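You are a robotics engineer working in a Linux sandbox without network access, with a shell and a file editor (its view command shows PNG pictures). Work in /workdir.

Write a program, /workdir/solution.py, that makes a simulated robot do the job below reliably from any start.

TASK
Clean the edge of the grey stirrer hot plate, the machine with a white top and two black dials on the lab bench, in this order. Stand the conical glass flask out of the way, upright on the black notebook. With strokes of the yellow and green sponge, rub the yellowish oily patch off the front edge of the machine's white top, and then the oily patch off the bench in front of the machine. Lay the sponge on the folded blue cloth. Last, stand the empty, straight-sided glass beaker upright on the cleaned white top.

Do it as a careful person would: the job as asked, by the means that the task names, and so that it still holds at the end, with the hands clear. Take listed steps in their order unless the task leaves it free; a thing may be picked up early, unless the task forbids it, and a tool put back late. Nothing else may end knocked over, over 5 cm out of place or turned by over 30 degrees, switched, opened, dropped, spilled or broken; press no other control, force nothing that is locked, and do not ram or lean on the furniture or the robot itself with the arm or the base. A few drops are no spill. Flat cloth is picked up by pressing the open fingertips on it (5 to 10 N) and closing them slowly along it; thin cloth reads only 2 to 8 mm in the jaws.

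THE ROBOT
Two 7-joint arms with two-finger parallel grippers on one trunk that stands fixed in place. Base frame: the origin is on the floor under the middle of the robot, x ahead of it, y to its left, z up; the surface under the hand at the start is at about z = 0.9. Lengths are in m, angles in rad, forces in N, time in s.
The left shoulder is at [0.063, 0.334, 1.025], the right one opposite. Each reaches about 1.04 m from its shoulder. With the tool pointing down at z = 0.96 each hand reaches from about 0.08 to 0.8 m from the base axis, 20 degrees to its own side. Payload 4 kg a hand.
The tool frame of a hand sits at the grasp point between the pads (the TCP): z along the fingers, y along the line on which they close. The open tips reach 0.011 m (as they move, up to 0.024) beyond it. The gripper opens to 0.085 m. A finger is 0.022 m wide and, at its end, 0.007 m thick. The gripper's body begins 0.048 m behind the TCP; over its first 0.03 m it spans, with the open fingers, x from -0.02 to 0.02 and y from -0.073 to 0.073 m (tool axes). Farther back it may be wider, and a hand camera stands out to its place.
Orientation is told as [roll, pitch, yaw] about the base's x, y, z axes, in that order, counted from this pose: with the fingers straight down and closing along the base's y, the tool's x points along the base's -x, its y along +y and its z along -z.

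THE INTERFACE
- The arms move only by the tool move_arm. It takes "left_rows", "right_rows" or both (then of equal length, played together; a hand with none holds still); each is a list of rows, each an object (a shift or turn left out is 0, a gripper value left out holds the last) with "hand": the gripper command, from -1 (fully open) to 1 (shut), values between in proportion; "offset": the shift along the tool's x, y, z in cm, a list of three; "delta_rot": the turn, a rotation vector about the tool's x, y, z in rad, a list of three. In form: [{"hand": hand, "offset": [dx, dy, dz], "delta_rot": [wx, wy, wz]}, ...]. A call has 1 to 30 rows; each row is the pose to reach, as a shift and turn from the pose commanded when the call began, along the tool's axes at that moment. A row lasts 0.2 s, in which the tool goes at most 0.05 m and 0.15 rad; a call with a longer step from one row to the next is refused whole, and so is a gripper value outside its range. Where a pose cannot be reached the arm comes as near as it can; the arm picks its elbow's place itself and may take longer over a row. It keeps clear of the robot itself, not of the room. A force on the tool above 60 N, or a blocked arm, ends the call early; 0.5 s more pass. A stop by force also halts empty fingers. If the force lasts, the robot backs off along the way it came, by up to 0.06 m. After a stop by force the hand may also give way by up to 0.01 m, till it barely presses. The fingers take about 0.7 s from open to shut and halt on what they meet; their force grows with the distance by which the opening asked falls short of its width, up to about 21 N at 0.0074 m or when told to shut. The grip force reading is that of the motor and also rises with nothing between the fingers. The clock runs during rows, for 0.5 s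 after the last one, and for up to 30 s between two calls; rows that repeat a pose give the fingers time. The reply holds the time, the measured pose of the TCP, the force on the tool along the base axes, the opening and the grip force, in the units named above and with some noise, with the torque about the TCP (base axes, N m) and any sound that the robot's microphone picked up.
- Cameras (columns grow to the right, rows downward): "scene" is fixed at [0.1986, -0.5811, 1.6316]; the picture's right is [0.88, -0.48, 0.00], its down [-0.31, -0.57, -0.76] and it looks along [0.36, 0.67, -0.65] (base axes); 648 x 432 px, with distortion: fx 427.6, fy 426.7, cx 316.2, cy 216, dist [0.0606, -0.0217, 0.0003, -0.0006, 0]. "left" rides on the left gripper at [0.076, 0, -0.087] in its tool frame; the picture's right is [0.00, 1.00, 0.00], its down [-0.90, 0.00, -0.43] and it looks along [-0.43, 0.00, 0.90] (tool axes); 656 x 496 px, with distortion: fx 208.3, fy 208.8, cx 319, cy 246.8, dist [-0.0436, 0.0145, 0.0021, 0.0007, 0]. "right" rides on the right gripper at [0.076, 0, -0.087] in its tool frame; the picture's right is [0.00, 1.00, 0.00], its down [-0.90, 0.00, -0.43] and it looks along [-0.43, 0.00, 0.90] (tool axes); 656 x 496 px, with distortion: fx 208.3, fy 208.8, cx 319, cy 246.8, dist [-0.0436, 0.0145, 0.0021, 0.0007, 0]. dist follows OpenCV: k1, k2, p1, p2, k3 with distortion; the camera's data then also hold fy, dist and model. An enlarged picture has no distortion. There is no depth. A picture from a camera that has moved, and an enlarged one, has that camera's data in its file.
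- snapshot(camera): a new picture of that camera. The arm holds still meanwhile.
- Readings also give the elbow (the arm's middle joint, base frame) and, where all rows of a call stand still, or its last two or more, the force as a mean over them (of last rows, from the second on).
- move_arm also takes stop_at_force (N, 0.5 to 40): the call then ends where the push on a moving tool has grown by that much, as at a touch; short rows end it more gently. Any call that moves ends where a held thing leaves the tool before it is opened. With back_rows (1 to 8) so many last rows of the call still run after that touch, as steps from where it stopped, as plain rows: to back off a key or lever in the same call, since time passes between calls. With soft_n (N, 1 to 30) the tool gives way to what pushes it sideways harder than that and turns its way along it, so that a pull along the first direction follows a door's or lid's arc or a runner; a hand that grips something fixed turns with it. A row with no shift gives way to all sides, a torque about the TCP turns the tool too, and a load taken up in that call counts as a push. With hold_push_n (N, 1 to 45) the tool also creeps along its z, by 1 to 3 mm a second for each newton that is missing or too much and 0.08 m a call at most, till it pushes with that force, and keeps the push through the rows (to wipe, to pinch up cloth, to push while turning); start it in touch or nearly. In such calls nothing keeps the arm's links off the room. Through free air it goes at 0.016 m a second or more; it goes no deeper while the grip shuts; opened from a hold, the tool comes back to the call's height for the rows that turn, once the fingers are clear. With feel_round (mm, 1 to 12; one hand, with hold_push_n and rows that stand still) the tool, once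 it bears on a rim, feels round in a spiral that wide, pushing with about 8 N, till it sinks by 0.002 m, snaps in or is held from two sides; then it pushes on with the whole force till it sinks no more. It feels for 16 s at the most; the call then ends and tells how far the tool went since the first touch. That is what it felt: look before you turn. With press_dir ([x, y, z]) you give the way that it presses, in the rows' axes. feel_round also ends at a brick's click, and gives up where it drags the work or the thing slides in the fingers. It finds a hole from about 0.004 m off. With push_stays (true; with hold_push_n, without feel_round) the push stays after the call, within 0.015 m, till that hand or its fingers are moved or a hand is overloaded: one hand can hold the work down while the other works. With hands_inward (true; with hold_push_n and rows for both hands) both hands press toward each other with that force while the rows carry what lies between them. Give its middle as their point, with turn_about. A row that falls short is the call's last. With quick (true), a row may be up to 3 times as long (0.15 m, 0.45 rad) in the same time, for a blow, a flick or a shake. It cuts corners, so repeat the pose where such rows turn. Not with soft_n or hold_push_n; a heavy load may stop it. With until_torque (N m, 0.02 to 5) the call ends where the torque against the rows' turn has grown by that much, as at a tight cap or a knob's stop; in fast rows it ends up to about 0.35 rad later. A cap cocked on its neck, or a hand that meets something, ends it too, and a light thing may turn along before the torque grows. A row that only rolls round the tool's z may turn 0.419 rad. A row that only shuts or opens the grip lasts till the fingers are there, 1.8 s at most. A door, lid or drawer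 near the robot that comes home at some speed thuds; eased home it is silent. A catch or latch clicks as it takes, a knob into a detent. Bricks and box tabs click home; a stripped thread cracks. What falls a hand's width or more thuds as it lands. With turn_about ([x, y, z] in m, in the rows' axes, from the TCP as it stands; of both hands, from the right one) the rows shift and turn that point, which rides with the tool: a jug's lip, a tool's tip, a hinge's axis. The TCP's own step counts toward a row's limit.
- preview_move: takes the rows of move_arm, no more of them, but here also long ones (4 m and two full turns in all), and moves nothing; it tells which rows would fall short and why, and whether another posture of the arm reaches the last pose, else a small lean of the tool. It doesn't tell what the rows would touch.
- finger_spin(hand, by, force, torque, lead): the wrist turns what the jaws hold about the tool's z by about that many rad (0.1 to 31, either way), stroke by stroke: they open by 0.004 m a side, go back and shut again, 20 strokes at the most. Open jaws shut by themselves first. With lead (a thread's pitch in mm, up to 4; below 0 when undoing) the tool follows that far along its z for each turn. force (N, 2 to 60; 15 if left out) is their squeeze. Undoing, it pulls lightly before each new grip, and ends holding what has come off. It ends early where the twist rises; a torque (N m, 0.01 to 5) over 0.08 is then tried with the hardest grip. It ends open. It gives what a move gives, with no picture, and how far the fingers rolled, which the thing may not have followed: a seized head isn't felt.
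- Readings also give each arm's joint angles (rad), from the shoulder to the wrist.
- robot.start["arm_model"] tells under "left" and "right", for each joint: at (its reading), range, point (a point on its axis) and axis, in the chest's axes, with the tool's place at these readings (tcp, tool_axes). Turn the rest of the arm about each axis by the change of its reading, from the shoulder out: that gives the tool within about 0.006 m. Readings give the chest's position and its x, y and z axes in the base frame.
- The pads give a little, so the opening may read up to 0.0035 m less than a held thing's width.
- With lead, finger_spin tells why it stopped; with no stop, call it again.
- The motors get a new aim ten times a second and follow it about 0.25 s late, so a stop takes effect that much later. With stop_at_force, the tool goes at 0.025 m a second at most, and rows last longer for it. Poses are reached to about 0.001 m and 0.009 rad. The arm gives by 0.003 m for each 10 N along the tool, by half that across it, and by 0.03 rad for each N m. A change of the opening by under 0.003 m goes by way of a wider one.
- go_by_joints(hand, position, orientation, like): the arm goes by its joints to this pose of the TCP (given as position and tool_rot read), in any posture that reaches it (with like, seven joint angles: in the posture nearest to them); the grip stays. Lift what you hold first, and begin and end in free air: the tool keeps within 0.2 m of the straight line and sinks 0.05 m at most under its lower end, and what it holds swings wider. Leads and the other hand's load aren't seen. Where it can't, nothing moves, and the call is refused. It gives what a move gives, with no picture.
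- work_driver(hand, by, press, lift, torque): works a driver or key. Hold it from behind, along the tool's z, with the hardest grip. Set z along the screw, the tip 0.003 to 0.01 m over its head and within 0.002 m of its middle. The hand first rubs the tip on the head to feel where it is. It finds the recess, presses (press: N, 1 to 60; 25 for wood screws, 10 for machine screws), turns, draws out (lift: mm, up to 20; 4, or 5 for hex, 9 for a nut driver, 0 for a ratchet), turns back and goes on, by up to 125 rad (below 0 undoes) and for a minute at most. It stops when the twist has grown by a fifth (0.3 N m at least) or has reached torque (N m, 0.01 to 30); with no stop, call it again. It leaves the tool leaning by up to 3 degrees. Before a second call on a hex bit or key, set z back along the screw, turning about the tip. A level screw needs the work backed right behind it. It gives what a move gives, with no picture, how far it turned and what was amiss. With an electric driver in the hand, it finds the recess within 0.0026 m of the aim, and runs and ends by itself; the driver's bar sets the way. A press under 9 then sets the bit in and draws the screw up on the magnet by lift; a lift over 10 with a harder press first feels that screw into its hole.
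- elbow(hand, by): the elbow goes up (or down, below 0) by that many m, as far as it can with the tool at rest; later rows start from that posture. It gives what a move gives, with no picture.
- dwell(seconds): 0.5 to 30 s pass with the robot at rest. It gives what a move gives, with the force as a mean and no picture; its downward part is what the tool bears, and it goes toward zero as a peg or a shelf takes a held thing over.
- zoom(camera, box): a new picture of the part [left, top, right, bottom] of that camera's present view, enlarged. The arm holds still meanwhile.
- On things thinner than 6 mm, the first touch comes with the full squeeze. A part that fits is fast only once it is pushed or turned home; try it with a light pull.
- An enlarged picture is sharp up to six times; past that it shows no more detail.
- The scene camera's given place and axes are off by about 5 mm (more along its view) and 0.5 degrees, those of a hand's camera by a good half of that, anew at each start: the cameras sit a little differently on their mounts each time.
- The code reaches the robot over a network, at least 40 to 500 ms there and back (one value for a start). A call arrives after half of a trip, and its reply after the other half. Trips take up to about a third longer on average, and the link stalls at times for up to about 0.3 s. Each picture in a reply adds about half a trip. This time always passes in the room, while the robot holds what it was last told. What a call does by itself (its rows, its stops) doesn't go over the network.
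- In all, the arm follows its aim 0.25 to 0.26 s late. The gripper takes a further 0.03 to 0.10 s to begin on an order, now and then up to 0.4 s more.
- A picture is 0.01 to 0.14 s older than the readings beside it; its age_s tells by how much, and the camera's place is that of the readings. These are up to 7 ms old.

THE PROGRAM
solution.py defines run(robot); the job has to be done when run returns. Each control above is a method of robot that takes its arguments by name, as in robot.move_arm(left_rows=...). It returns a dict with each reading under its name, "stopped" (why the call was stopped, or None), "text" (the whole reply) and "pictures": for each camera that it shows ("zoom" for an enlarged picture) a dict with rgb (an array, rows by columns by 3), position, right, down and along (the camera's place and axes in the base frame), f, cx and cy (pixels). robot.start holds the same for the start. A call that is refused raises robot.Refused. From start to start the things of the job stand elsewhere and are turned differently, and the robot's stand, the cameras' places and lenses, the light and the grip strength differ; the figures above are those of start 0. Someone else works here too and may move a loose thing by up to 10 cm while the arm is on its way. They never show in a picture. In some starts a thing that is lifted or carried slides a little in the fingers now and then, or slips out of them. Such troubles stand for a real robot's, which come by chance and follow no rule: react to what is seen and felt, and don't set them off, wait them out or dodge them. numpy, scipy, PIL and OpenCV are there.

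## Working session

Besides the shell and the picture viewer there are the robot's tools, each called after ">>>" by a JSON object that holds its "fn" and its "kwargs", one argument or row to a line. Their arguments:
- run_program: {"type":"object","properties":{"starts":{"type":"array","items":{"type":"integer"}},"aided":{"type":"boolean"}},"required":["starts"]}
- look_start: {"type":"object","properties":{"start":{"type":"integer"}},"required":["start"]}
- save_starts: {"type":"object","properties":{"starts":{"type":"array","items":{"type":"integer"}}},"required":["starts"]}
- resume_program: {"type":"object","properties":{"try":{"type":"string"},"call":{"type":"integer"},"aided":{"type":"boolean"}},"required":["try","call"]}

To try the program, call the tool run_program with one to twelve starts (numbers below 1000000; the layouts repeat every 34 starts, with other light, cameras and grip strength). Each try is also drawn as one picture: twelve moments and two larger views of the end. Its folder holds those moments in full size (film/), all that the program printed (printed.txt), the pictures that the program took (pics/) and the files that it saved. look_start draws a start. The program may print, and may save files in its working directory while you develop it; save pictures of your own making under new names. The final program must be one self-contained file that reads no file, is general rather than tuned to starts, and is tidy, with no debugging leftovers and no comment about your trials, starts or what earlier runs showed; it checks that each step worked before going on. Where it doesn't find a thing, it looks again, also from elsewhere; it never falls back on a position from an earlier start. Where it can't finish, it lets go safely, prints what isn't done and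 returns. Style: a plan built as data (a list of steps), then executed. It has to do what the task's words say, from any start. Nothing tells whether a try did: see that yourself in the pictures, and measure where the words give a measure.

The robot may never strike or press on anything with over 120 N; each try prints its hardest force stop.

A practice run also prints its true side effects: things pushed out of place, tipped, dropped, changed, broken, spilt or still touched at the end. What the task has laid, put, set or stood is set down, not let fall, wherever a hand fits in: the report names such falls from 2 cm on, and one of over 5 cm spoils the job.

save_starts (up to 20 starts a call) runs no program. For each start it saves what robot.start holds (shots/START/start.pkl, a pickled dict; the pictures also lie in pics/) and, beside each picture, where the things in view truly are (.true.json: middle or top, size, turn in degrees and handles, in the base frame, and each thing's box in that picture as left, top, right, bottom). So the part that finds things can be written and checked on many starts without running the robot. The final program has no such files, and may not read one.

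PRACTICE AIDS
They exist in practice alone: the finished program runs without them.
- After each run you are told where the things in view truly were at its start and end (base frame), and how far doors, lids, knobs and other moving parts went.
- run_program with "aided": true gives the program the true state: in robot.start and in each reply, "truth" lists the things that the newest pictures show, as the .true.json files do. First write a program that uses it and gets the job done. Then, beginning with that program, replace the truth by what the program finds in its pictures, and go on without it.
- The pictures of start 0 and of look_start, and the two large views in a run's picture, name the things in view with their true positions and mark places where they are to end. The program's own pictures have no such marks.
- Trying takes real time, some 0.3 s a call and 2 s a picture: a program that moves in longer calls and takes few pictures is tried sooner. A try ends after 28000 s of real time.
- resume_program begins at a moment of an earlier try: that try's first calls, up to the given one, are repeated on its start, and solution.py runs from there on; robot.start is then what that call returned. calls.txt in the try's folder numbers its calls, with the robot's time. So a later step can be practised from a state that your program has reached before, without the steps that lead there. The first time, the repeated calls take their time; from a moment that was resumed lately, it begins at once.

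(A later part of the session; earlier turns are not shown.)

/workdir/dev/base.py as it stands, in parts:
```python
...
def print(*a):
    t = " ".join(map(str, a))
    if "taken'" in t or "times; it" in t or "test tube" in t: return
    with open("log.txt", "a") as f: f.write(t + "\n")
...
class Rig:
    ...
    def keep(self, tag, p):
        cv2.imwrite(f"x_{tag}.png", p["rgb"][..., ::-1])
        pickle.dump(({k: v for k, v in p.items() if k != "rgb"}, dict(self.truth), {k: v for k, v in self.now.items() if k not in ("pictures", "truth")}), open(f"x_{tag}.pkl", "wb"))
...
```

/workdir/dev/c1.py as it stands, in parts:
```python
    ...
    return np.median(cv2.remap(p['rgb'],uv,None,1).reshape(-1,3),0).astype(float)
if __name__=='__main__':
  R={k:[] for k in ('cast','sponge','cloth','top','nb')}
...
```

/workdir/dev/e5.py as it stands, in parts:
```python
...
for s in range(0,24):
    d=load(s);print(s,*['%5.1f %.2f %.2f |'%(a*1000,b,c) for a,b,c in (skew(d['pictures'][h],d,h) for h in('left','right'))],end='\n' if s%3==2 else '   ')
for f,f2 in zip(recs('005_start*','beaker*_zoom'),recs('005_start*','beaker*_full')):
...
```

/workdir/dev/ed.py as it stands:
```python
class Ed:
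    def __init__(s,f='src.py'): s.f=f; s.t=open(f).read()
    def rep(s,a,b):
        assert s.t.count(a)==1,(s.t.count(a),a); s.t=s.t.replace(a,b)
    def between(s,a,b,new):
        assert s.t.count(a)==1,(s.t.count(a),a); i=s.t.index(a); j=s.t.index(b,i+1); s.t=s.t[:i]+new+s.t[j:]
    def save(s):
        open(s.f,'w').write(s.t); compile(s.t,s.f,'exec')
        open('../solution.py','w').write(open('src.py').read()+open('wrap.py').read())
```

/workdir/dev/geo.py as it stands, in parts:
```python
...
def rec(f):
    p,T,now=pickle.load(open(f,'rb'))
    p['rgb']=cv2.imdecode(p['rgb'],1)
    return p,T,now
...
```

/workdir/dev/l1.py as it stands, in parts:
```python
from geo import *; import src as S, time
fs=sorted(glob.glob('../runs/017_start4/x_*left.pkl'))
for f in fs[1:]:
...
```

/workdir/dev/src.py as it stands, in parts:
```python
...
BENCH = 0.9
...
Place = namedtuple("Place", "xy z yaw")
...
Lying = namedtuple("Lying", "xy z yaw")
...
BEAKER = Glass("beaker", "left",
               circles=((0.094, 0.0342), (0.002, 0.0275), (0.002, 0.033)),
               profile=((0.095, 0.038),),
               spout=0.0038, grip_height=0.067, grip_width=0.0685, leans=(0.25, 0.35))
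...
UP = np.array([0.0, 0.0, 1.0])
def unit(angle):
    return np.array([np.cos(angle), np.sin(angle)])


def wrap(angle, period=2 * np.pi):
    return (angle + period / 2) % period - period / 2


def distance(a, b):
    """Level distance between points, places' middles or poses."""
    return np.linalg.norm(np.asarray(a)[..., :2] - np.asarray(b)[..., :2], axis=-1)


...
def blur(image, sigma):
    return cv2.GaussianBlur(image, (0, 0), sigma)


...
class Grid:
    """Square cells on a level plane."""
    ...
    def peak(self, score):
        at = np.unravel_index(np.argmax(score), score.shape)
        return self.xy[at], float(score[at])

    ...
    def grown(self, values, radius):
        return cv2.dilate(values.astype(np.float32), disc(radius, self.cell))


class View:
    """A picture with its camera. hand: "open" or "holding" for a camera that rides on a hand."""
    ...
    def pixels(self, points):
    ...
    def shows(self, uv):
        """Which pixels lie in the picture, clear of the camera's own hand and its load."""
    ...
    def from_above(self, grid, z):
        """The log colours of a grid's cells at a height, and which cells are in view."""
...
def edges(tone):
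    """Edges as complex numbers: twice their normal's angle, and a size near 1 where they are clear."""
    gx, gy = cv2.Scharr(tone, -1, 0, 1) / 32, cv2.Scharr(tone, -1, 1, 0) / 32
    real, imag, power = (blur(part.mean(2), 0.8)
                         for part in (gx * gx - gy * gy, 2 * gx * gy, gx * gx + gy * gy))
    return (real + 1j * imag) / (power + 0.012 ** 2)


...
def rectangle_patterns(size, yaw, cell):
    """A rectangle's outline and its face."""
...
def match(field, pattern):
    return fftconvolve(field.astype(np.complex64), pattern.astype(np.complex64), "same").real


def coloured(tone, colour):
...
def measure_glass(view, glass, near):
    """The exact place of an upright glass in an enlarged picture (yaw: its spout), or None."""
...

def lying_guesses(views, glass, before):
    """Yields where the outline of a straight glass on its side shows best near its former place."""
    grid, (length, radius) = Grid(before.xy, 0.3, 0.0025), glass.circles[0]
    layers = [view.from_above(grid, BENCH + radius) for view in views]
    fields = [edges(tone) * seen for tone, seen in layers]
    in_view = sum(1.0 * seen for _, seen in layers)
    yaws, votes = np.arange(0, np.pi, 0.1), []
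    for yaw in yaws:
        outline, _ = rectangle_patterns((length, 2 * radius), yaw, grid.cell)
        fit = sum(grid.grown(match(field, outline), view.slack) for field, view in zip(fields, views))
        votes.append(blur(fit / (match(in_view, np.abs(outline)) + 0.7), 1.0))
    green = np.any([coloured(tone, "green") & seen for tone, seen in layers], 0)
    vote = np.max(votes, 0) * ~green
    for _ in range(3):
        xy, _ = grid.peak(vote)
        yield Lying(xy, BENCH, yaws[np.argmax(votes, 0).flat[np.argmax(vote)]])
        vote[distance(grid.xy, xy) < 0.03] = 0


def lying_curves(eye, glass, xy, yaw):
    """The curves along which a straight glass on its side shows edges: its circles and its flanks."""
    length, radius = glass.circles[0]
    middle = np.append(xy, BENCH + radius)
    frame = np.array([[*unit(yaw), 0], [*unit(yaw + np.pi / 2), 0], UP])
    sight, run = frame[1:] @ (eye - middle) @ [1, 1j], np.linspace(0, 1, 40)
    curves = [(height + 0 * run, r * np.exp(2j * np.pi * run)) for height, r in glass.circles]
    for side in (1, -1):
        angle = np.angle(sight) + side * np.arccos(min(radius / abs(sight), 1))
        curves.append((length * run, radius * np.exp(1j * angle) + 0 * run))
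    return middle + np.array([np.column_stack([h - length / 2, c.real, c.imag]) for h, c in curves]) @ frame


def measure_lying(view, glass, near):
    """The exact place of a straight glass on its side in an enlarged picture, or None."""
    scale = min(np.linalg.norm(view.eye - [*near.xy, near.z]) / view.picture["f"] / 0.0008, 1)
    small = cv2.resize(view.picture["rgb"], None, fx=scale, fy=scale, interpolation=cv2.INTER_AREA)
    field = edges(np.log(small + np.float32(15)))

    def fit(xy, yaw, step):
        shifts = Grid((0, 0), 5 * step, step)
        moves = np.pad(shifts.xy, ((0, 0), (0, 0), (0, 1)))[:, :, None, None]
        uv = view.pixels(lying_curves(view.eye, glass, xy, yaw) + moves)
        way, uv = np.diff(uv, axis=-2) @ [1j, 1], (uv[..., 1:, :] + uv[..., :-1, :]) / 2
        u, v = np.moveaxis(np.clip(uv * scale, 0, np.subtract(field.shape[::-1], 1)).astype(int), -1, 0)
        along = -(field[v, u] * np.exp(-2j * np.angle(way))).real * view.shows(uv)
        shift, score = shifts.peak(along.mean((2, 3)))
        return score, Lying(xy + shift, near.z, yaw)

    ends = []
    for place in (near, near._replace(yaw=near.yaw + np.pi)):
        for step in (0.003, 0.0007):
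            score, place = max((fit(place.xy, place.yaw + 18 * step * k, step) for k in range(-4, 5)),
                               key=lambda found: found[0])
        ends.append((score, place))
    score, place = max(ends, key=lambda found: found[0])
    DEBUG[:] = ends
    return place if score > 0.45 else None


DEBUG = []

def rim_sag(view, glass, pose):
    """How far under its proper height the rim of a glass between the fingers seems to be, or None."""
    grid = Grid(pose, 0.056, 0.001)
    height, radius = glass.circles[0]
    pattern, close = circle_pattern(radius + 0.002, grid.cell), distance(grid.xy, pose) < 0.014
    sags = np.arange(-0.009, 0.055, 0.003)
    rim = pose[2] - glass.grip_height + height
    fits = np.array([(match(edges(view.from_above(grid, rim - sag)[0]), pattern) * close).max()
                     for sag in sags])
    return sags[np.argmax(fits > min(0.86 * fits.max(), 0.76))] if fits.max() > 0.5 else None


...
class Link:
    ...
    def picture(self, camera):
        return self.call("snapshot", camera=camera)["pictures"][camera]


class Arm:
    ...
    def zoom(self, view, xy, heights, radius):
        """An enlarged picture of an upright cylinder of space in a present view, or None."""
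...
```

View /workdir/dev/m1.png

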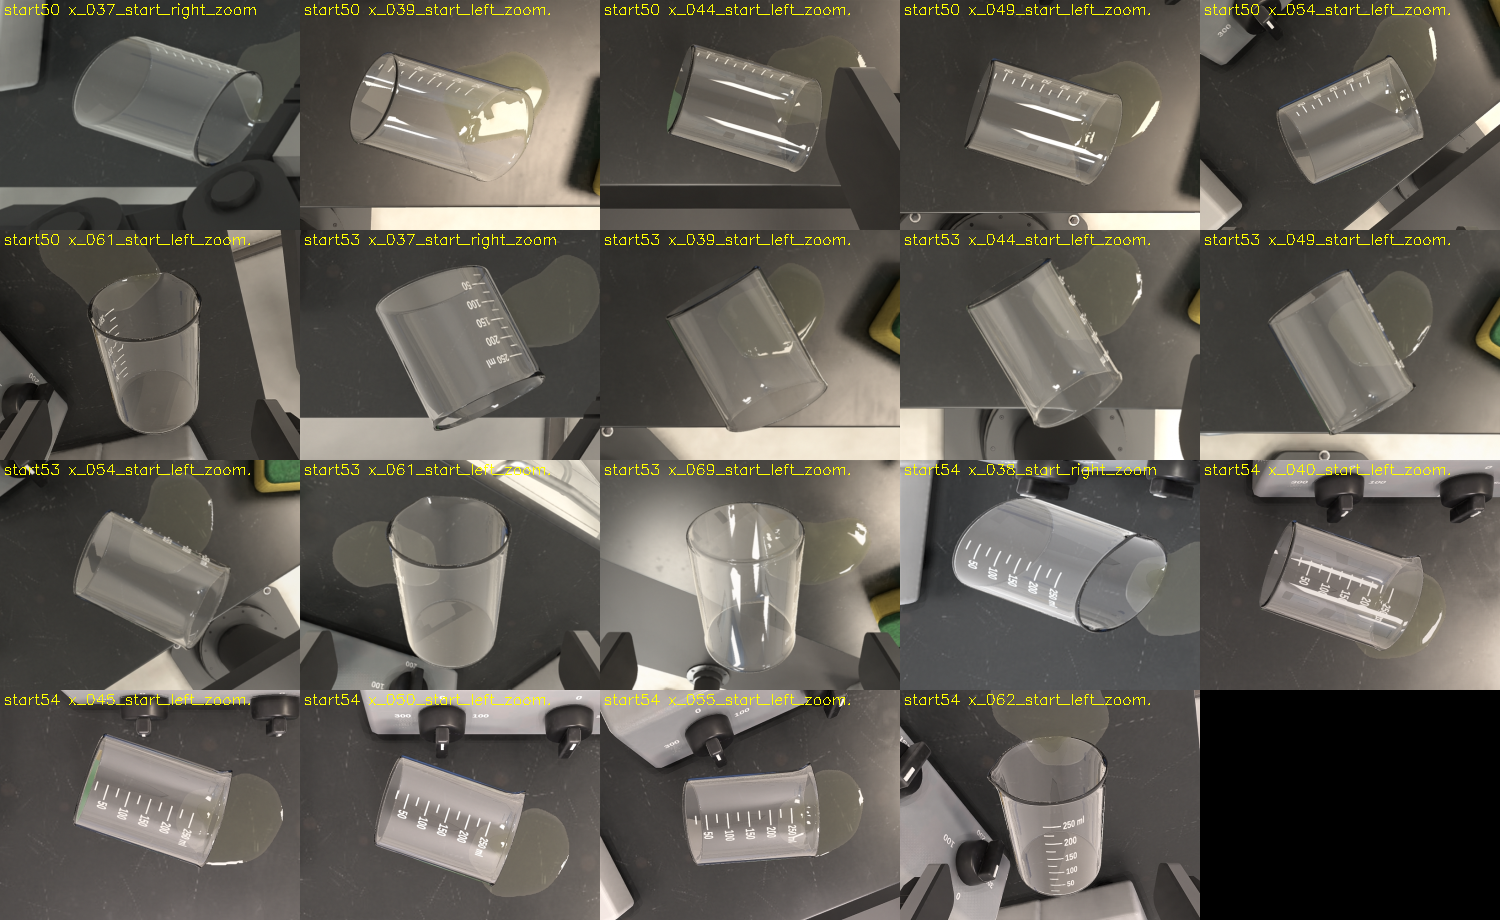

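```bash
cd /workdir/dev; cat > l2.py <<'E'
from geo import *; import src as S, time
M={'019_start50':(0.321,0.117,-112),'019_start51':(0.315,0.188,-108),'019_start52':(0.321,0.149,-117),'019_start53':(0.358,0.139,-150),'019_start54':(0.361,0.21,-113),'017_start4':(0.304,0.295,97)}
def zooms():
    for r,(x,y,m) in M.items():
        for f in sorted(glob.glob(f'../runs/{r}/x_*start*zoom.pkl')):
            yield r,f,S.View(rec(f)[0],'open',np.ones(3)),S.Lying(np.array([x,y]),0.9,np.radians(m))
if __name__=='__main__':
    hs=np.arange(-0.004,0.0991,0.0005); rs=np.arange(0.024,0.0401,0.0004); maps=[]
    for r,f,v,near in zooms():
        S.measure_lying(v,S.BEAKER,near); (a,p),(b,q)=S.DEBUG
        print(r,f[-26:-9],'%.2f %.2f'%(a,b),(1000*(p.xy-near.xy)).round(1),(1000*(q.xy-p.xy)).round(1),round(np.degrees(p.yaw-near.yaw)),v.picture['rgb'].shape)
        scale=min(np.linalg.norm(v.eye-[*near.xy,0.9])/v.picture['f']/0.0005,1)
        field=S.edges(np.log(cv2.resize(v.picture['rgb'],None,fx=scale,fy=scale,interpolation=cv2.INTER_AREA)+np.float32(15)))
        fr=np.array([[*S.unit(p.yaw),0],[*S.unit(p.yaw+np.pi/2),0],[0,0,1]]); t=np.linspace(0,2*np.pi,90)
        H,R,T=np.meshgrid(hs,rs,t,indexing='ij'); uv=v.pixels(np.append((p.xy+q.xy)/2,0.934)+np.stack([H-0.047,R*np.cos(T),R*np.sin(T)],-1)@fr)
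        way,uv=np.diff(uv,axis=-2)@[1j,1],(uv[...,1:,:]+uv[...,:-1,:])/2
        u,w=np.moveaxis(np.clip(uv*scale,0,np.subtract(field.shape[::-1],1)).astype(int),-1,0)
        maps.append((-(field[w,u]*np.exp(-2j*np.angle(way))).real).mean(-1))
    m=np.mean(maps,0); im=cv2.applyColorMap(np.uint8(np.clip(m/m.max(),0,1)*255).T[::-1],cv2.COLORMAP_JET)
    cv2.imwrite('m1.png',cv2.resize(im,None,fx=7,fy=7,interpolation=0))
    for part in (slice(0,60),slice(-60,None)):
        i,j=np.unravel_index(m[part].argmax(),m[part].shape); print(hs[part][i],rs[j],m[part].max())
E
python3 l2.py
```

```text
019_start50 x_037_start_right 0.36 0.31 [ 4.4 -4.6] [-0.7 -2.3] 6 (502, 656, 3)
019_start50 /x_039_start_left 0.74 0.65 [0.7 5.1] [-0.7 -4.2] 5 (502, 656, 3)
019_start50 /x_044_start_left 0.69 0.58 [2.3 1.6] [-0.7 -1.6] 5 (502, 656, 3)
019_start50 /x_049_start_left 0.70 0.59 [0.  2.3] [-0.7 -2.3] 5 (502, 656, 3)
019_start50 /x_054_start_left 0.70 0.67 [0.  0.7] [-0.7 -1.4] 6 (502, 656, 3)
019_start50 /x_061_start_left 0.74 0.67 [1.4 0.7] [-0.7 -1.6] 5 (502, 656, 3)
019_start51 x_037_start_right 0.54 0.55 [3.  5.1] [ 0.7 -1.4] -8 (502, 656, 3)
019_start51 /x_039_start_left 0.75 0.65 [4.4 1.4] [-1.4 -2.8] -7 (502, 656, 3)
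019_start51 /x_044_start_left 0.87 0.81 [ 6.  -2.3] [-0.7 -1.4] -7 (502, 656, 3)
019_start51 /x_049_start_left 0.77 0.75 [ 3.7 -0.7] [-1.4 -1.6] -7 (502, 656, 3)
019_start51 /x_054_start_left 0.71 0.71 [ 2.3 -1.4] [-0.7 -0.9] -7 (502, 656, 3)
019_start51 /x_061_start_left 0.73 0.66 [ 0.7 -0.9] [-1.4 -2.8] -6 (502, 656, 3)
019_start51 /x_071_start_left 0.65 0.63 [3.  3.7] [-0.7 -2.1] -7 (502, 656, 3)
019_start52 x_046_start_right 0.45 0.39 [-1.6 -1.4] [-0.7 -0.9] 4 (502, 656, 3)
019_start52 /x_048_start_left 0.73 0.58 [5.3 2.3] [ 0.  -2.3] 2 (502, 656, 3)
019_start52 /x_053_start_left 0.75 0.67 [ 5.3 -1.4] [-0.9 -2.3] 2 (502, 656, 3)
019_start52 /x_058_start_left 0.81 0.69 [ 3.  -0.7] [-1.4 -0.9] 3 (502, 656, 3)
019_start52 /x_063_start_left 0.76 0.73 [ 1.4 -1.4] [-0.7 -1.6] 3 (502, 656, 3)
019_start52 /x_070_start_left 0.73 0.69 [0.7 1.4] [-1.4 -2.8] 2 (502, 656, 3)
019_start53 x_037_start_right 0.55 0.48 [-2.3  1.6] [-1.6 -0.2] 2 (502, 656, 3)
019_start53 /x_039_start_left 0.70 0.61 [ 1.6 -0.7] [-1.8 -1.6] 2 (502, 656, 3)
019_start53 /x_044_start_left 0.64 0.63 [-1.4  1.6] [-1.6 -0.9] 2 (502, 656, 3)
019_start53 /x_049_start_left 0.63 0.57 [1.6 1.4] [-0.9 -0.7] 1 (502, 656, 3)
019_start53 /x_054_start_left 0.57 0.52 [3.  0.7] [-3.7 -3. ] 2 (502, 656, 3)
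019_start53 /x_061_start_left 0.70 0.65 [-1.4 -0.7] [2.1 2.1] 2 (502, 656, 3)
019_start53 /x_069_start_left 0.61 0.61 [1.4 3. ] [-1.4 -0.9] 1 (502, 656, 3)
019_start54 x_038_start_right 0.72 0.65 [3.7 0.7] [0. 0.] 4 (502, 656, 3)
019_start54 /x_040_start_left 0.72 0.61 [-3.   4.4] [-0.7 -2.8] 5 (502, 656, 3)
019_start54 /x_045_start_left 0.74 0.68 [-0.7  0.7] [-0.7 -2.1] 5 (502, 656, 3)
019_start54 /x_050_start_left 0.71 0.67 [-4.4  1.4] [ 0.5 -2.8] 5 (502, 656, 3)
019_start54 /x_055_start_left 0.73 0.70 [-4.4  1.6] [ 0.  -1.6] 5 (502, 656, 3)
019_start54 /x_062_start_left 0.74 0.65 [-1.4  3.2] [ 0.  -0.7] 4 (502, 656, 3)
017_start4 /x_005_start_left 0.77 0.77 [-1.6 -3. ] [-0.7  2.3] -1 (502, 656, 3)
017_start4 /x_013_start_left 0.65 0.55 [-3.  -4.6] [-0.7  1.6] -1 (502, 656, 3)
017_start4 /x_018_start_left 0.82 0.75 [-2.3 -2.3] [-0.7  2.3] -1 (502, 656, 3)
017_start4 /x_023_start_left 0.69 0.67 [-1.6 -2.3] [0.  2.3] 1 (502, 656, 3)
017_start4 /x_028_start_left 0.72 0.71 [ 0.  -2.3] [-0.7  3. ] -1 (502, 656, 3)
017_start4 /x_034_start_left 0.85 0.73 [-3.7 -2.3] [0.7 2.3] 0 (502, 656, 3)
0.0005000000000000004 0.032400000000000026 0.7176784229707047
0.094 0.03400000000000003 0.5324947456169408
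```

View /workdir/dev/m1.png

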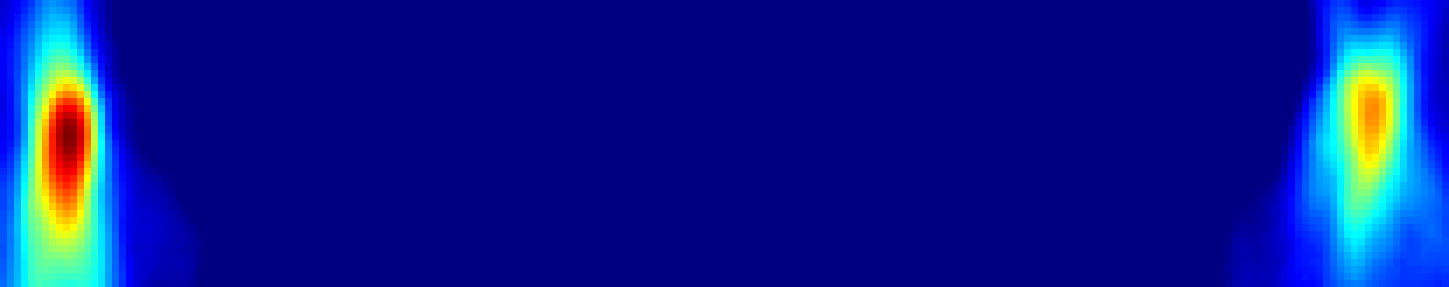

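```bash
cd /workdir/dev; cat > l3.py <<'E'
from l2 import *
hs=np.arange(-0.008,0.1031,0.0004); rs=np.arange(0.024,0.0441,0.0004); maps=[]; tones=[]; keep=[]
for r,f,v,near in zooms():
    if 'right' in f: continue
    S.measure_lying(v,S.BEAKER,near); (a,p),(b,q)=S.DEBUG; p=p._replace(xy=(p.xy+q.xy)/2); keep.append((f,p.xy,p.yaw))
    scale=min(np.linalg.norm(v.eye-[*near.xy,0.9])/v.picture['f']/0.0005,1)
    tone=np.log(cv2.resize(v.picture['rgb'],None,fx=scale,fy=scale,interpolation=cv2.INTER_AREA)+np.float32(15))
    fr=np.array([[*S.unit(p.yaw),0],[*S.unit(p.yaw+np.pi/2),0],[0,0,1]]); mid=np.append(p.xy,0.934)
    sight=fr[1:]@(v.eye-mid)@[1,1j]
    H,R=np.meshgrid(hs,rs,indexing='ij')
    for side in (1,-1):
        T=np.angle(sight)+side*np.arccos(0.034/abs(sight))
        uv=v.pixels(mid+np.stack([H-0.047,R*np.cos(T),R*np.sin(T)],-1)@fr)
        t=cv2.remap(tone,uv*np.float32(scale),None,cv2.INTER_LINEAR); tones.append(t); maps.append(S.edges(t))
pickle.dump((keep,maps),open('/tmp/l3.pkl','wb'))
m=np.mean(maps,0)
ims=[cv2.applyColorMap(np.uint8(np.clip(x*0.7+0.5,0,1)*255).T[::-1],cv2.COLORMAP_JET) for x in (m.real,m.imag)]
top=cv2.resize(np.vstack(ims),None,fx=5,fy=5,interpolation=0)
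T=[np.uint8(np.clip(np.exp(t)-15,0,255)).transpose(1,0,2)[::-1,:,::-1] for t in tones[::2][:30]]
cv2.imwrite('m1.png',np.vstack([top]+[np.hstack(T[k:k+5]) for k in range(0,30,5)]))
E
python3 l3.py
```

```text
(no output)
```

View /workdir/dev/m1.png

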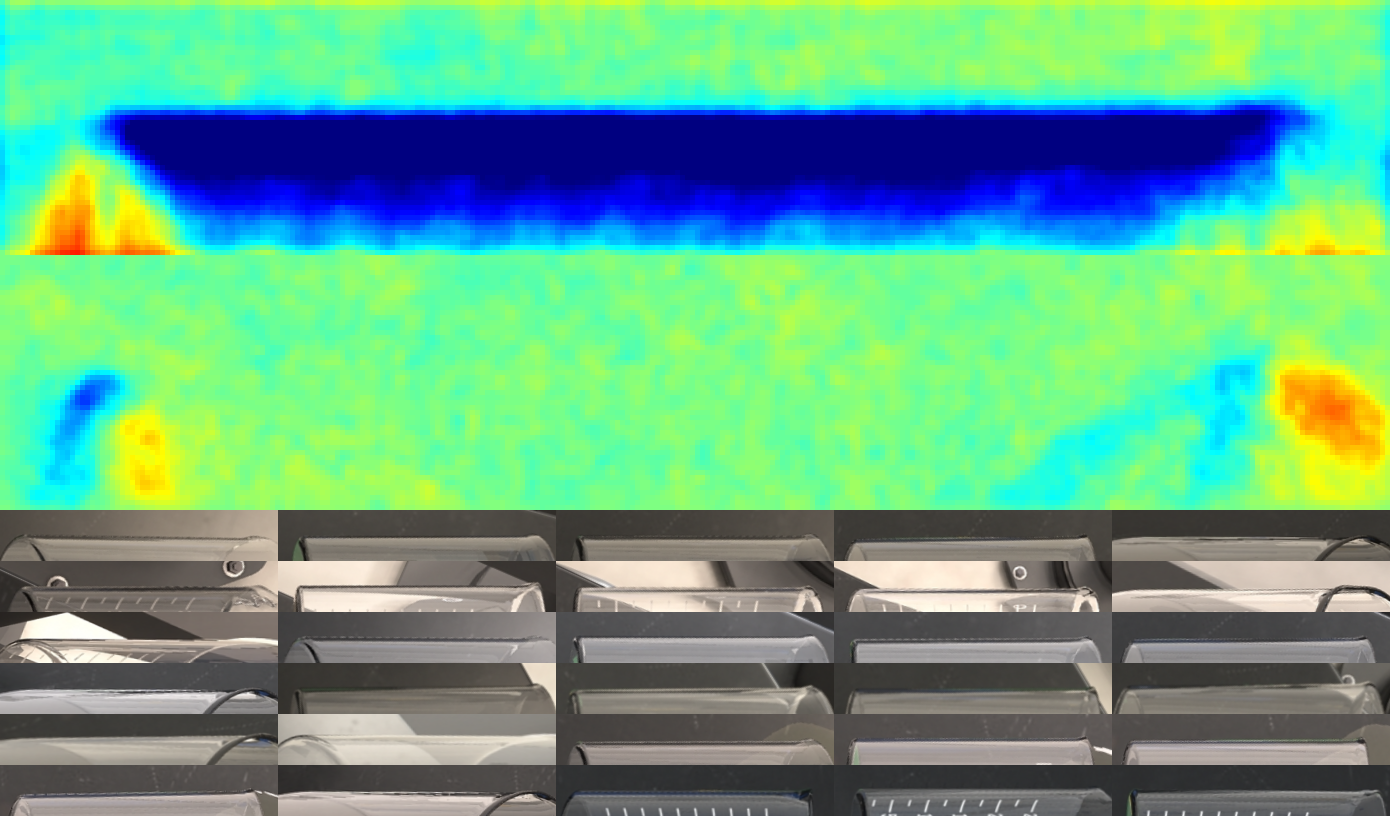

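```bash
cd /workdir/dev; cat > l4.py <<'E'
from l2 import *
from src import *
def lg(views, glass, before, mode):
    grid, (length, radius) = Grid(before.xy, 0.3, 0.0025), glass.circles[0]
    layers = [view.from_above(grid, BENCH + radius) for view in views]
    fields = [edges(tone) * seen for tone, seen in layers]
    in_view = sum(1.0 * seen for _, seen in layers)
    yaws, votes = np.arange(0, np.pi, 0.1), []
    for yaw in yaws:
        outline, _ = rectangle_patterns((length, 2 * radius), yaw, grid.cell)
        ends = (outline * np.exp(2j * yaw)).real > 0
        fits=[]
        for part in (outline*ends,outline*~ends):
            part=part/np.abs(part).sum()
            fit = sum(grid.grown(match(field, part), view.slack) for field, view in zip(fields, views))
            fits.append(np.maximum(fit / (match(in_view, np.abs(part)) + 0.7),0))
        votes.append(blur([np.minimum(*fits),np.sqrt(fits[0]*fits[1]),0.42*fits[0]+0.58*fits[1],np.minimum(2*fits[0],fits[1])][mode], 1.0))
    green = np.any([coloured(tone, "green") & seen for tone, seen in layers], 0)
    vote = np.max(votes, 0) * ~green
    for _ in range(6):
        xy, s = grid.peak(vote)
        yield Lying(xy, s, yaws[np.argmax(votes, 0).flat[np.argmax(vote)]])
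        vote[distance(grid.xy, xy) < 0.03] = 0
if __name__=='__main__':
  for r,(x,y,m) in M.items():
    for f in sorted(glob.glob(f'../runs/{r}/x_*start_left.pkl'))[1:]:
        v=View(rec(f)[0],'open'); out=[]
        for mode in range(4):
            G=list(lg([v],BEAKER,Place(np.array([0.36,0.25]),0.9,0),mode))
            k=[i for i,g in enumerate(G) if distance(g.xy,(x,y))<0.018 and abs(wrap(g.yaw-np.radians(m),np.pi))<0.3]
            out.append('%s %.2f/%.2f'%(k[0],G[k[0]].z,G[0 if k[0] else 1].z) if k else '-          ')
        print(r,f[-20:-15],' | '.join(out))
E
python3 l4.py
```

```text
019_start50 x_034 -           | -           | 5 0.36/0.38 | 2 0.44/0.47
019_start50 x_038 -           | -           | 5 0.37/0.38 | 2 0.43/0.46
019_start50 x_043 -           | 1 0.33/0.34 | 0 0.40/0.35 | 0 0.41/0.41
019_start50 x_048 -           | -           | 3 0.37/0.38 | -          
019_start50 x_053 -           | 2 0.36/0.39 | 0 0.42/0.39 | 0 0.46/0.40
019_start50 x_060 -           | -           | 4 0.30/0.35 | -          
019_start51 x_034 -           | -           | -           | -          
019_start51 x_038 -           | -           | -           | -          
019_start51 x_043 0 0.35/0.35 | 0 0.42/0.37 | 0 0.44/0.39 | 0 0.50/0.49
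019_start51 x_048 -           | 2 0.35/0.41 | 4 0.38/0.41 | 0 0.48/0.47
019_start51 x_053 2 0.30/0.33 | 0 0.37/0.35 | 0 0.39/0.38 | 0 0.48/0.47
019_start51 x_060 -           | -           | -           | -          
019_start51 x_070 -           | -           | -           | -          
019_start52 x_043 -           | -           | -           | -          
019_start52 x_047 -           | -           | -           | -          
019_start52 x_052 -           | 5 0.34/0.35 | 0 0.40/0.36 | 0 0.43/0.42
019_start52 x_057 -           | 0 0.36/0.35 | 0 0.41/0.39 | 0 0.48/0.46
019_start52 x_062 3 0.25/0.37 | 1 0.37/0.39 | 0 0.43/0.38 | 0 0.51/0.43
019_start52 x_069 -           | -           | 4 0.30/0.35 | -          
019_start53 x_034 2 0.33/0.36 | 2 0.35/0.38 | 4 0.36/0.42 | -          
019_start53 x_038 1 0.34/0.37 | 2 0.36/0.39 | 4 0.36/0.42 | -          
019_start53 x_043 -           | -           | 2 0.36/0.38 | 0 0.45/0.44
019_start53 x_048 2 0.32/0.36 | 0 0.39/0.38 | 0 0.41/0.39 | 0 0.48/0.46
019_start53 x_053 -           | 5 0.32/0.38 | 2 0.36/0.41 | 1 0.44/0.49
019_start53 x_060 -           | -           | -           | -          
019_start53 x_068 -           | -           | -           | -          
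019_start54 x_035 -           | -           | 1 0.37/0.38 | -          
019_start54 x_039 -           | -           | 2 0.38/0.38 | -          
019_start54 x_044 0 0.35/0.35 | 0 0.44/0.37 | 0 0.46/0.37 | 0 0.55/0.45
019_start54 x_049 1 0.34/0.34 | 0 0.43/0.36 | 0 0.46/0.39 | 0 0.55/0.47
019_start54 x_054 -           | 2 0.37/0.41 | 0 0.43/0.40 | 0 0.50/0.39
019_start54 x_061 -           | -           | 3 0.31/0.34 | -          
017_start4 x_004 -           | -           | -           | -          
017_start4 x_012 -           | 1 0.36/0.39 | 0 0.41/0.39 | 0 0.49/0.45
017_start4 x_017 -           | 0 0.35/0.35 | 1 0.40/0.40 | 0 0.48/0.45
017_start4 x_022 -           | -           | -           | -          
017_start4 x_027 -           | -           | -           | -          
017_start4 x_033 -           | -           | 2 0.35/0.38 | -          
```

```bash
cd /workdir/dev; cat > l5.py <<'E'
from l2 import *
from src import *
import sys
def lying_fit(view, field, glass, xy, yaw, n=17):
    length, radius = glass.circles[0]
    middle = np.dstack([xy, np.full(xy.shape[:2], BENCH + radius)])[:, :, None]
    frame = np.array([[*unit(yaw), 0], [*unit(yaw + np.pi / 2), 0], UP])
    sight, run = (view.eye - middle) @ frame[1:].T @ [1, 1j], np.linspace(0, 1, n)
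    grazing = np.arccos(np.minimum(radius / np.abs(sight), 1))
    curves = [(height, r * np.exp(2j * np.pi * run)) for height, r in glass.circles]
    curves += [(length * run, radius * np.exp(1j * (np.angle(sight) + side * grazing))) for side in (1, -1)]
    fits = []
    for height, section in curves:
        uv = view.pixels(middle + np.stack(np.broadcast_arrays(height - length / 2, section.real, section.imag), -1) @ frame)
        way, uv = np.diff(uv, axis=-2) @ [1j, 1], (uv[..., 1:, :] + uv[..., :-1, :]) / 2
        u, v = np.moveaxis(np.clip((uv+0.5) * len(field) / len(view.picture["rgb"]), 0, np.subtract(field.shape[::-1], 1)).astype(int), -1, 0)
        fits.append((-(field[v, u] * np.exp(-2j * np.angle(way))).real * view.shows(uv)).mean(-1))
    return np.array(fits)
if __name__=='__main__':
  for r,(x,y,m) in M.items():
    for f in sorted(glob.glob(f'../runs/{r}/x_*start_left.pkl'))[2:6]:
        v=View(rec(f)[0],'open'); out=[]; t=time.time()
        field=edges(np.log(v.picture['rgb']+np.float32(15)))
        grid=Grid((0.36,0.22),(0.15,0.2),0.004); yaws=np.arange(0,np.pi,0.13)
        F=np.array([lying_fit(v,field,BEAKER,grid.xy,yaw) for yaw in yaws])
        P=np.maximum(F,0.01)
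        for votes in (F.mean(1),F.min(1),np.exp(np.log(P).mean(1)),np.sqrt(P).mean(1)**2):
            vote=votes.max(0); near=distance(grid.xy,(x,y))
            out.append('%.2f/%.2f %s'%(vote[near<0.015].max(),vote[near>0.03].max(),grid.peak(vote*(near>0.03))[0].round(2)))
        print(r,f[-20:-15],' | '.join(out),round(time.time()-t,1))
E
python3 l5.py
```

```text
019_start50 x_038 0.57/0.68 [0.38 0.28] | 0.29/0.25 [0.21 0.34] | 0.47/0.51 [0.38 0.28] | 0.52/0.61 [0.38 0.28] 1.7
019_start50 x_043 0.50/0.58 [0.36 0.29] | 0.05/0.20 [0.22 0.3 ] | 0.30/0.43 [0.36 0.28] | 0.40/0.51 [0.36 0.28] 1.7
019_start50 x_048 0.55/0.63 [0.37 0.4 ] | 0.14/0.24 [0.3  0.02] | 0.41/0.47 [0.3  0.02] | 0.48/0.57 [0.37 0.4 ] 1.8
019_start50 x_053 0.64/0.36 [0.3  0.02] | 0.45/0.25 [0.51 0.37] | 0.61/0.33 [0.51 0.38] | 0.62/0.34 [0.51 0.38] 1.5
019_start51 x_038 0.46/0.55 [0.43 0.32] | 0.14/0.20 [0.46 0.03] | 0.34/0.40 [0.43 0.33] | 0.40/0.49 [0.43 0.32] 1.5
019_start51 x_043 0.68/0.59 [0.44 0.33] | 0.57/0.24 [0.42 0.34] | 0.67/0.49 [0.42 0.34] | 0.68/0.50 [0.42 0.34] 1.4
019_start51 x_048 0.63/0.55 [0.26 0.27] | 0.31/0.22 [0.4  0.11] | 0.56/0.46 [0.26 0.27] | 0.59/0.51 [0.26 0.27] 1.6
019_start51 x_053 0.57/0.49 [0.27 0.04] | 0.37/0.22 [0.41 0.34] | 0.54/0.35 [0.41 0.34] | 0.55/0.41 [0.27 0.03] 1.5
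019_start52 x_047 0.45/0.70 [0.38 0.33] | 0.10/0.30 [0.21 0.34] | 0.22/0.37 [0.38 0.33] | 0.35/0.59 [0.38 0.33] 1.4
019_start52 x_052 0.59/0.58 [0.48 0.33] | 0.26/0.24 [0.36 0.33] | 0.51/0.37 [0.36 0.34] | 0.55/0.53 [0.48 0.33] 1.4
019_start52 x_057 0.66/0.59 [0.38 0.33] | 0.31/0.24 [0.5  0.32] | 0.60/0.43 [0.38 0.33] | 0.63/0.53 [0.38 0.33] 1.3
019_start52 x_062 0.56/0.39 [0.51 0.36] | 0.39/0.20 [0.51 0.32] | 0.53/0.33 [0.51 0.36] | 0.54/0.36 [0.51 0.36] 1.4
019_start53 x_038 0.47/0.53 [0.26 0.36] | 0.27/0.34 [0.39 0.08] | 0.38/0.38 [0.26 0.36] | 0.42/0.47 [0.42 0.32] 1.3
019_start53 x_043 0.64/0.55 [0.42 0.34] | 0.46/0.22 [0.42 0.34] | 0.62/0.41 [0.42 0.34] | 0.63/0.49 [0.42 0.33] 1.6
019_start53 x_048 0.47/0.51 [0.41 0.34] | 0.18/0.29 [0.26 0.28] | 0.37/0.40 [0.26 0.27] | 0.42/0.44 [0.26 0.3 ] 1.3
019_start53 x_053 0.47/0.57 [0.42 0.32] | 0.27/0.22 [0.41 0.36] | 0.44/0.38 [0.42 0.34] | 0.45/0.44 [0.42 0.32] 1.4
019_start54 x_039 0.59/0.66 [0.38 0.38] | 0.31/0.37 [0.3  0.09] | 0.54/0.53 [0.3  0.02] | 0.56/0.57 [0.3  0.02] 1.3
019_start54 x_044 0.58/0.48 [0.38 0.38] | 0.26/0.17 [0.23 0.3 ] | 0.49/0.33 [0.21 0.29] | 0.54/0.44 [0.48 0.39] 1.3
019_start54 x_049 0.62/0.68 [0.38 0.38] | 0.40/0.27 [0.36 0.39] | 0.60/0.56 [0.38 0.38] | 0.61/0.62 [0.38 0.38] 1.5
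019_start54 x_054 0.55/0.52 [0.3  0.02] | 0.34/0.25 [0.32 0.06] | 0.50/0.38 [0.3  0.03] | 0.53/0.44 [0.3  0.03] 1.4
017_start4 x_012 0.57/0.58 [0.42 0.33] | 0.19/0.25 [0.42 0.34] | 0.50/0.43 [0.42 0.33] | 0.54/0.52 [0.42 0.33] 1.3
017_start4 x_017 0.71/0.52 [0.34 0.41] | 0.36/0.23 [0.26 0.29] | 0.67/0.38 [0.34 0.41] | 0.69/0.45 [0.34 0.41] 1.6
017_start4 x_022 0.57/0.58 [0.41 0.33] | 0.32/0.23 [0.27 0.3 ] | 0.49/0.33 [0.26 0.03] | 0.53/0.46 [0.42 0.33] 1.3
017_start4 x_027 0.55/0.59 [0.42 0.34] | 0.24/0.26 [0.5  0.11] | 0.46/0.43 [0.5  0.11] | 0.50/0.49 [0.42 0.34] 1.6
```

```bash
cd /workdir/dev; cat > e10.py <<'E'
from ed import *
e=Ed()
e.between('def lying_guesses(','def rim_sag(','''def lying_curves(eye, glass, xy, yaw):
    """Yields the curves along which a straight glass on its side shows edges: circles, then flanks."""
    length, radius = glass.circles[0]
    middle = np.dstack([xy, np.full(xy.shape[:2], BENCH + radius)])[:, :, None]
    frame = np.array([[*unit(yaw), 0], [*unit(yaw + np.pi / 2), 0], UP])
    sight, run = (eye - middle) @ frame[1:].T @ [1, 1j], np.linspace(0, 1, 30)
    grazing = np.arccos(np.minimum(radius / np.abs(sight), 1))
    circles = [(height, size * np.exp(2j * np.pi * run)) for height, size in glass.circles]
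    flanks = [(length * run, radius * np.exp(1j * (np.angle(sight) + k * grazing))) for k in (1, -1)]
    for height, section in circles + flanks:
        points = np.broadcast_arrays(height - length / 2, section.real, section.imag)
        yield middle + np.stack(points, -1) @ frame


def fit_lying(view, glass, grid, yaws, allowed=True):
    """The score and place of the best fit of a straight glass on its side, of some cells and turns."""
    rgb, pixel = view.picture["rgb"], max(grid.cell / 3, 0.0008)
    scale = min((view.eye[2] - BENCH) / view.picture["f"] / pixel, 1)
    small = cv2.resize(rgb, None, fx=scale, fy=scale, interpolation=cv2.INTER_AREA)
    field, found = edges(np.log(small + np.float32(15))), []
    for yaw in yaws:
        fits = []
        for curve in map(view.pixels, lying_curves(view.eye, glass, grid.xy, yaw)):
            way, uv = np.diff(curve, axis=2) @ [1j, 1], (curve[:, :, 1:] + curve[:, :, :-1]) / 2
            u, v = np.clip((uv + 0.5) * scale, 0, np.subtract(field.shape[::-1], 1)).astype(int).T
            along = -(field[v, u].T * np.exp(-2j * np.angle(way))).real * view.shows(uv)
            fits.append(np.maximum(along.mean(2), 0.01))
        xy, score = grid.peak(np.exp(np.log(fits).mean(0)) * allowed)
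        found.append((score, Lying(xy, BENCH, yaw)))
    return max(found, key=lambda pair: pair[0])


def measure_lying(view, glass, near):
    """The exact place of a straight glass on its side in an enlarged picture, or None."""
    turns = np.linspace(-0.3, 0.3, 11)
    _, near = fit_lying(view, glass, Grid(near.xy, 0.02, 0.003), near.yaw + turns)
    both_ends = np.append(turns / 5, turns / 5 + np.pi)
    score, place = fit_lying(view, glass, Grid(near.xy, 0.005, 0.0007), near.yaw + both_ends)
    return place if score > 0.45 else None


''')
e.save()
E
python3 e10.py; cp src_018.py ../solution.py
cat > l6.py <<'E'
from l2 import *
from src import *
for r,f,v,near in zooms():
    t=time.time(); turns = np.linspace(-0.3, 0.3, 11)
    _, n = fit_lying(v, BEAKER, Grid(near.xy, 0.02, 0.003), near.yaw + turns)
    (a,p),(b,q)=[fit_lying(v, BEAKER, Grid(n.xy, 0.005, 0.0007), n.yaw+k+turns/5) for k in (0,np.pi)]
    print(r,f[-26:-9],'%.2f %.2f %+.2f'%(a,b,a-b),(1000*(p.xy-near.xy)).round(1),round(np.degrees(p.yaw-near.yaw)),round(time.time()-t,1), measure_glass(v,BEAKER,near))
E
python3 l6.py
```

```text
019_start50 x_037_start_right 0.18 0.09 +0.10 [ 5.8 -4.4] 6 0.1 None
019_start50 /x_039_start_left 0.74 0.60 +0.15 [1.4 4.6] 6 0.1 None
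019_start50 /x_044_start_left 0.63 0.43 +0.19 [1.6 1.4] 5 0.1 None
019_start50 /x_049_start_left 0.70 0.53 +0.18 [0.  2.3] 6 0.1 None
019_start50 /x_054_start_left 0.70 0.66 +0.04 [0.  0.7] 6 0.1 None
019_start50 /x_061_start_left 0.71 0.61 +0.09 [1.4 1.4] 6 0.1 None
019_start51 x_037_start_right 0.49 0.47 +0.02 [4.4 6.7] -9 0.1 None
019_start51 /x_039_start_left 0.75 0.54 +0.20 [4.4 1.4] -8 0.1 None
019_start51 /x_044_start_left 0.87 0.78 +0.08 [ 6.  -2.3] -7 0.1 None
019_start51 /x_049_start_left 0.75 0.75 -0.00 [ 3.7 -0.7] -8 0.1 None
019_start51 /x_054_start_left 0.73 0.73 -0.00 [ 2.3 -1.4] -6 0.1 None
019_start51 /x_061_start_left 0.72 0.60 +0.12 [ 0.7 -2.3] -8 0.1 None
019_start51 /x_071_start_left 0.65 0.56 +0.09 [3.  4.4] -7 0.1 None
019_start52 x_046_start_right 0.28 0.13 +0.15 [ 9.  -2.8] 20 0.1 None
019_start52 /x_048_start_left 0.70 0.45 +0.24 [6.  2.3] 3 0.1 None
019_start52 /x_053_start_left 0.75 0.62 +0.13 [ 5.3 -0.9] 1 0.1 None
019_start52 /x_058_start_left 0.80 0.65 +0.15 [ 3.7 -0.7] 3 0.1 None
019_start52 /x_063_start_left 0.73 0.74 -0.00 [ 1.6 -1.6] 3 0.1 None
019_start52 /x_070_start_left 0.71 0.62 +0.08 [1.4 1.6] 3 0.1 None
019_start53 x_037_start_right 0.29 0.14 +0.15 [-2.3  2.3] 3 0.1 None
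019_start53 /x_039_start_left 0.66 0.58 +0.08 [ 0.7 -1.4] 1 0.1 None
019_start53 /x_044_start_left 0.62 0.61 +0.01 [-1.4  2.1] 1 0.1 None
019_start53 /x_049_start_left 0.61 0.54 +0.07 [2.3 1.4] 1 0.1 None
019_start53 /x_054_start_left 0.55 0.50 +0.04 [2.3 0.7] 1 0.1 None
019_start53 /x_061_start_left 0.69 0.61 +0.09 [-2.3 -1.4] 1 0.1 None
019_start53 /x_069_start_left 0.51 0.50 +0.01 [3.  5.1] -2 0.1 None
019_start54 x_038_start_right 0.67 0.63 +0.04 [ 3.  -0.7] 6 0.1 None
019_start54 /x_040_start_left 0.72 0.56 +0.16 [-2.3  4.4] 6 0.1 None
019_start54 /x_045_start_left 0.69 0.67 +0.02 [-0.7  0.7] 3 0.1 None
019_start54 /x_050_start_left 0.71 0.65 +0.06 [-4.4  1.6] 5 0.1 None
019_start54 /x_055_start_left 0.73 0.68 +0.05 [-3.7  1.6] 5 0.1 None
019_start54 /x_062_start_left 0.69 0.63 +0.06 [0.  5.1] 6 0.1 None
017_start4 /x_005_start_left 0.78 0.78 +0.00 [-1.6 -3. ] -1 0.1 None
017_start4 /x_013_start_left 0.56 0.41 +0.15 [-2.3 -4.4] -2 0.1 None
017_start4 /x_018_start_left 0.79 0.74 +0.04 [-3.  -2.3] -2 0.1 None
017_start4 /x_023_start_left 0.66 0.67 -0.01 [-0.9 -2.3] -1 0.1 None
017_start4 /x_028_start_left 0.68 0.70 -0.02 [ 0.  -1.6] -2 0.1 None
017_start4 /x_034_start_left 0.84 0.71 +0.13 [-3.7 -2.3] 0 0.1 None
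```

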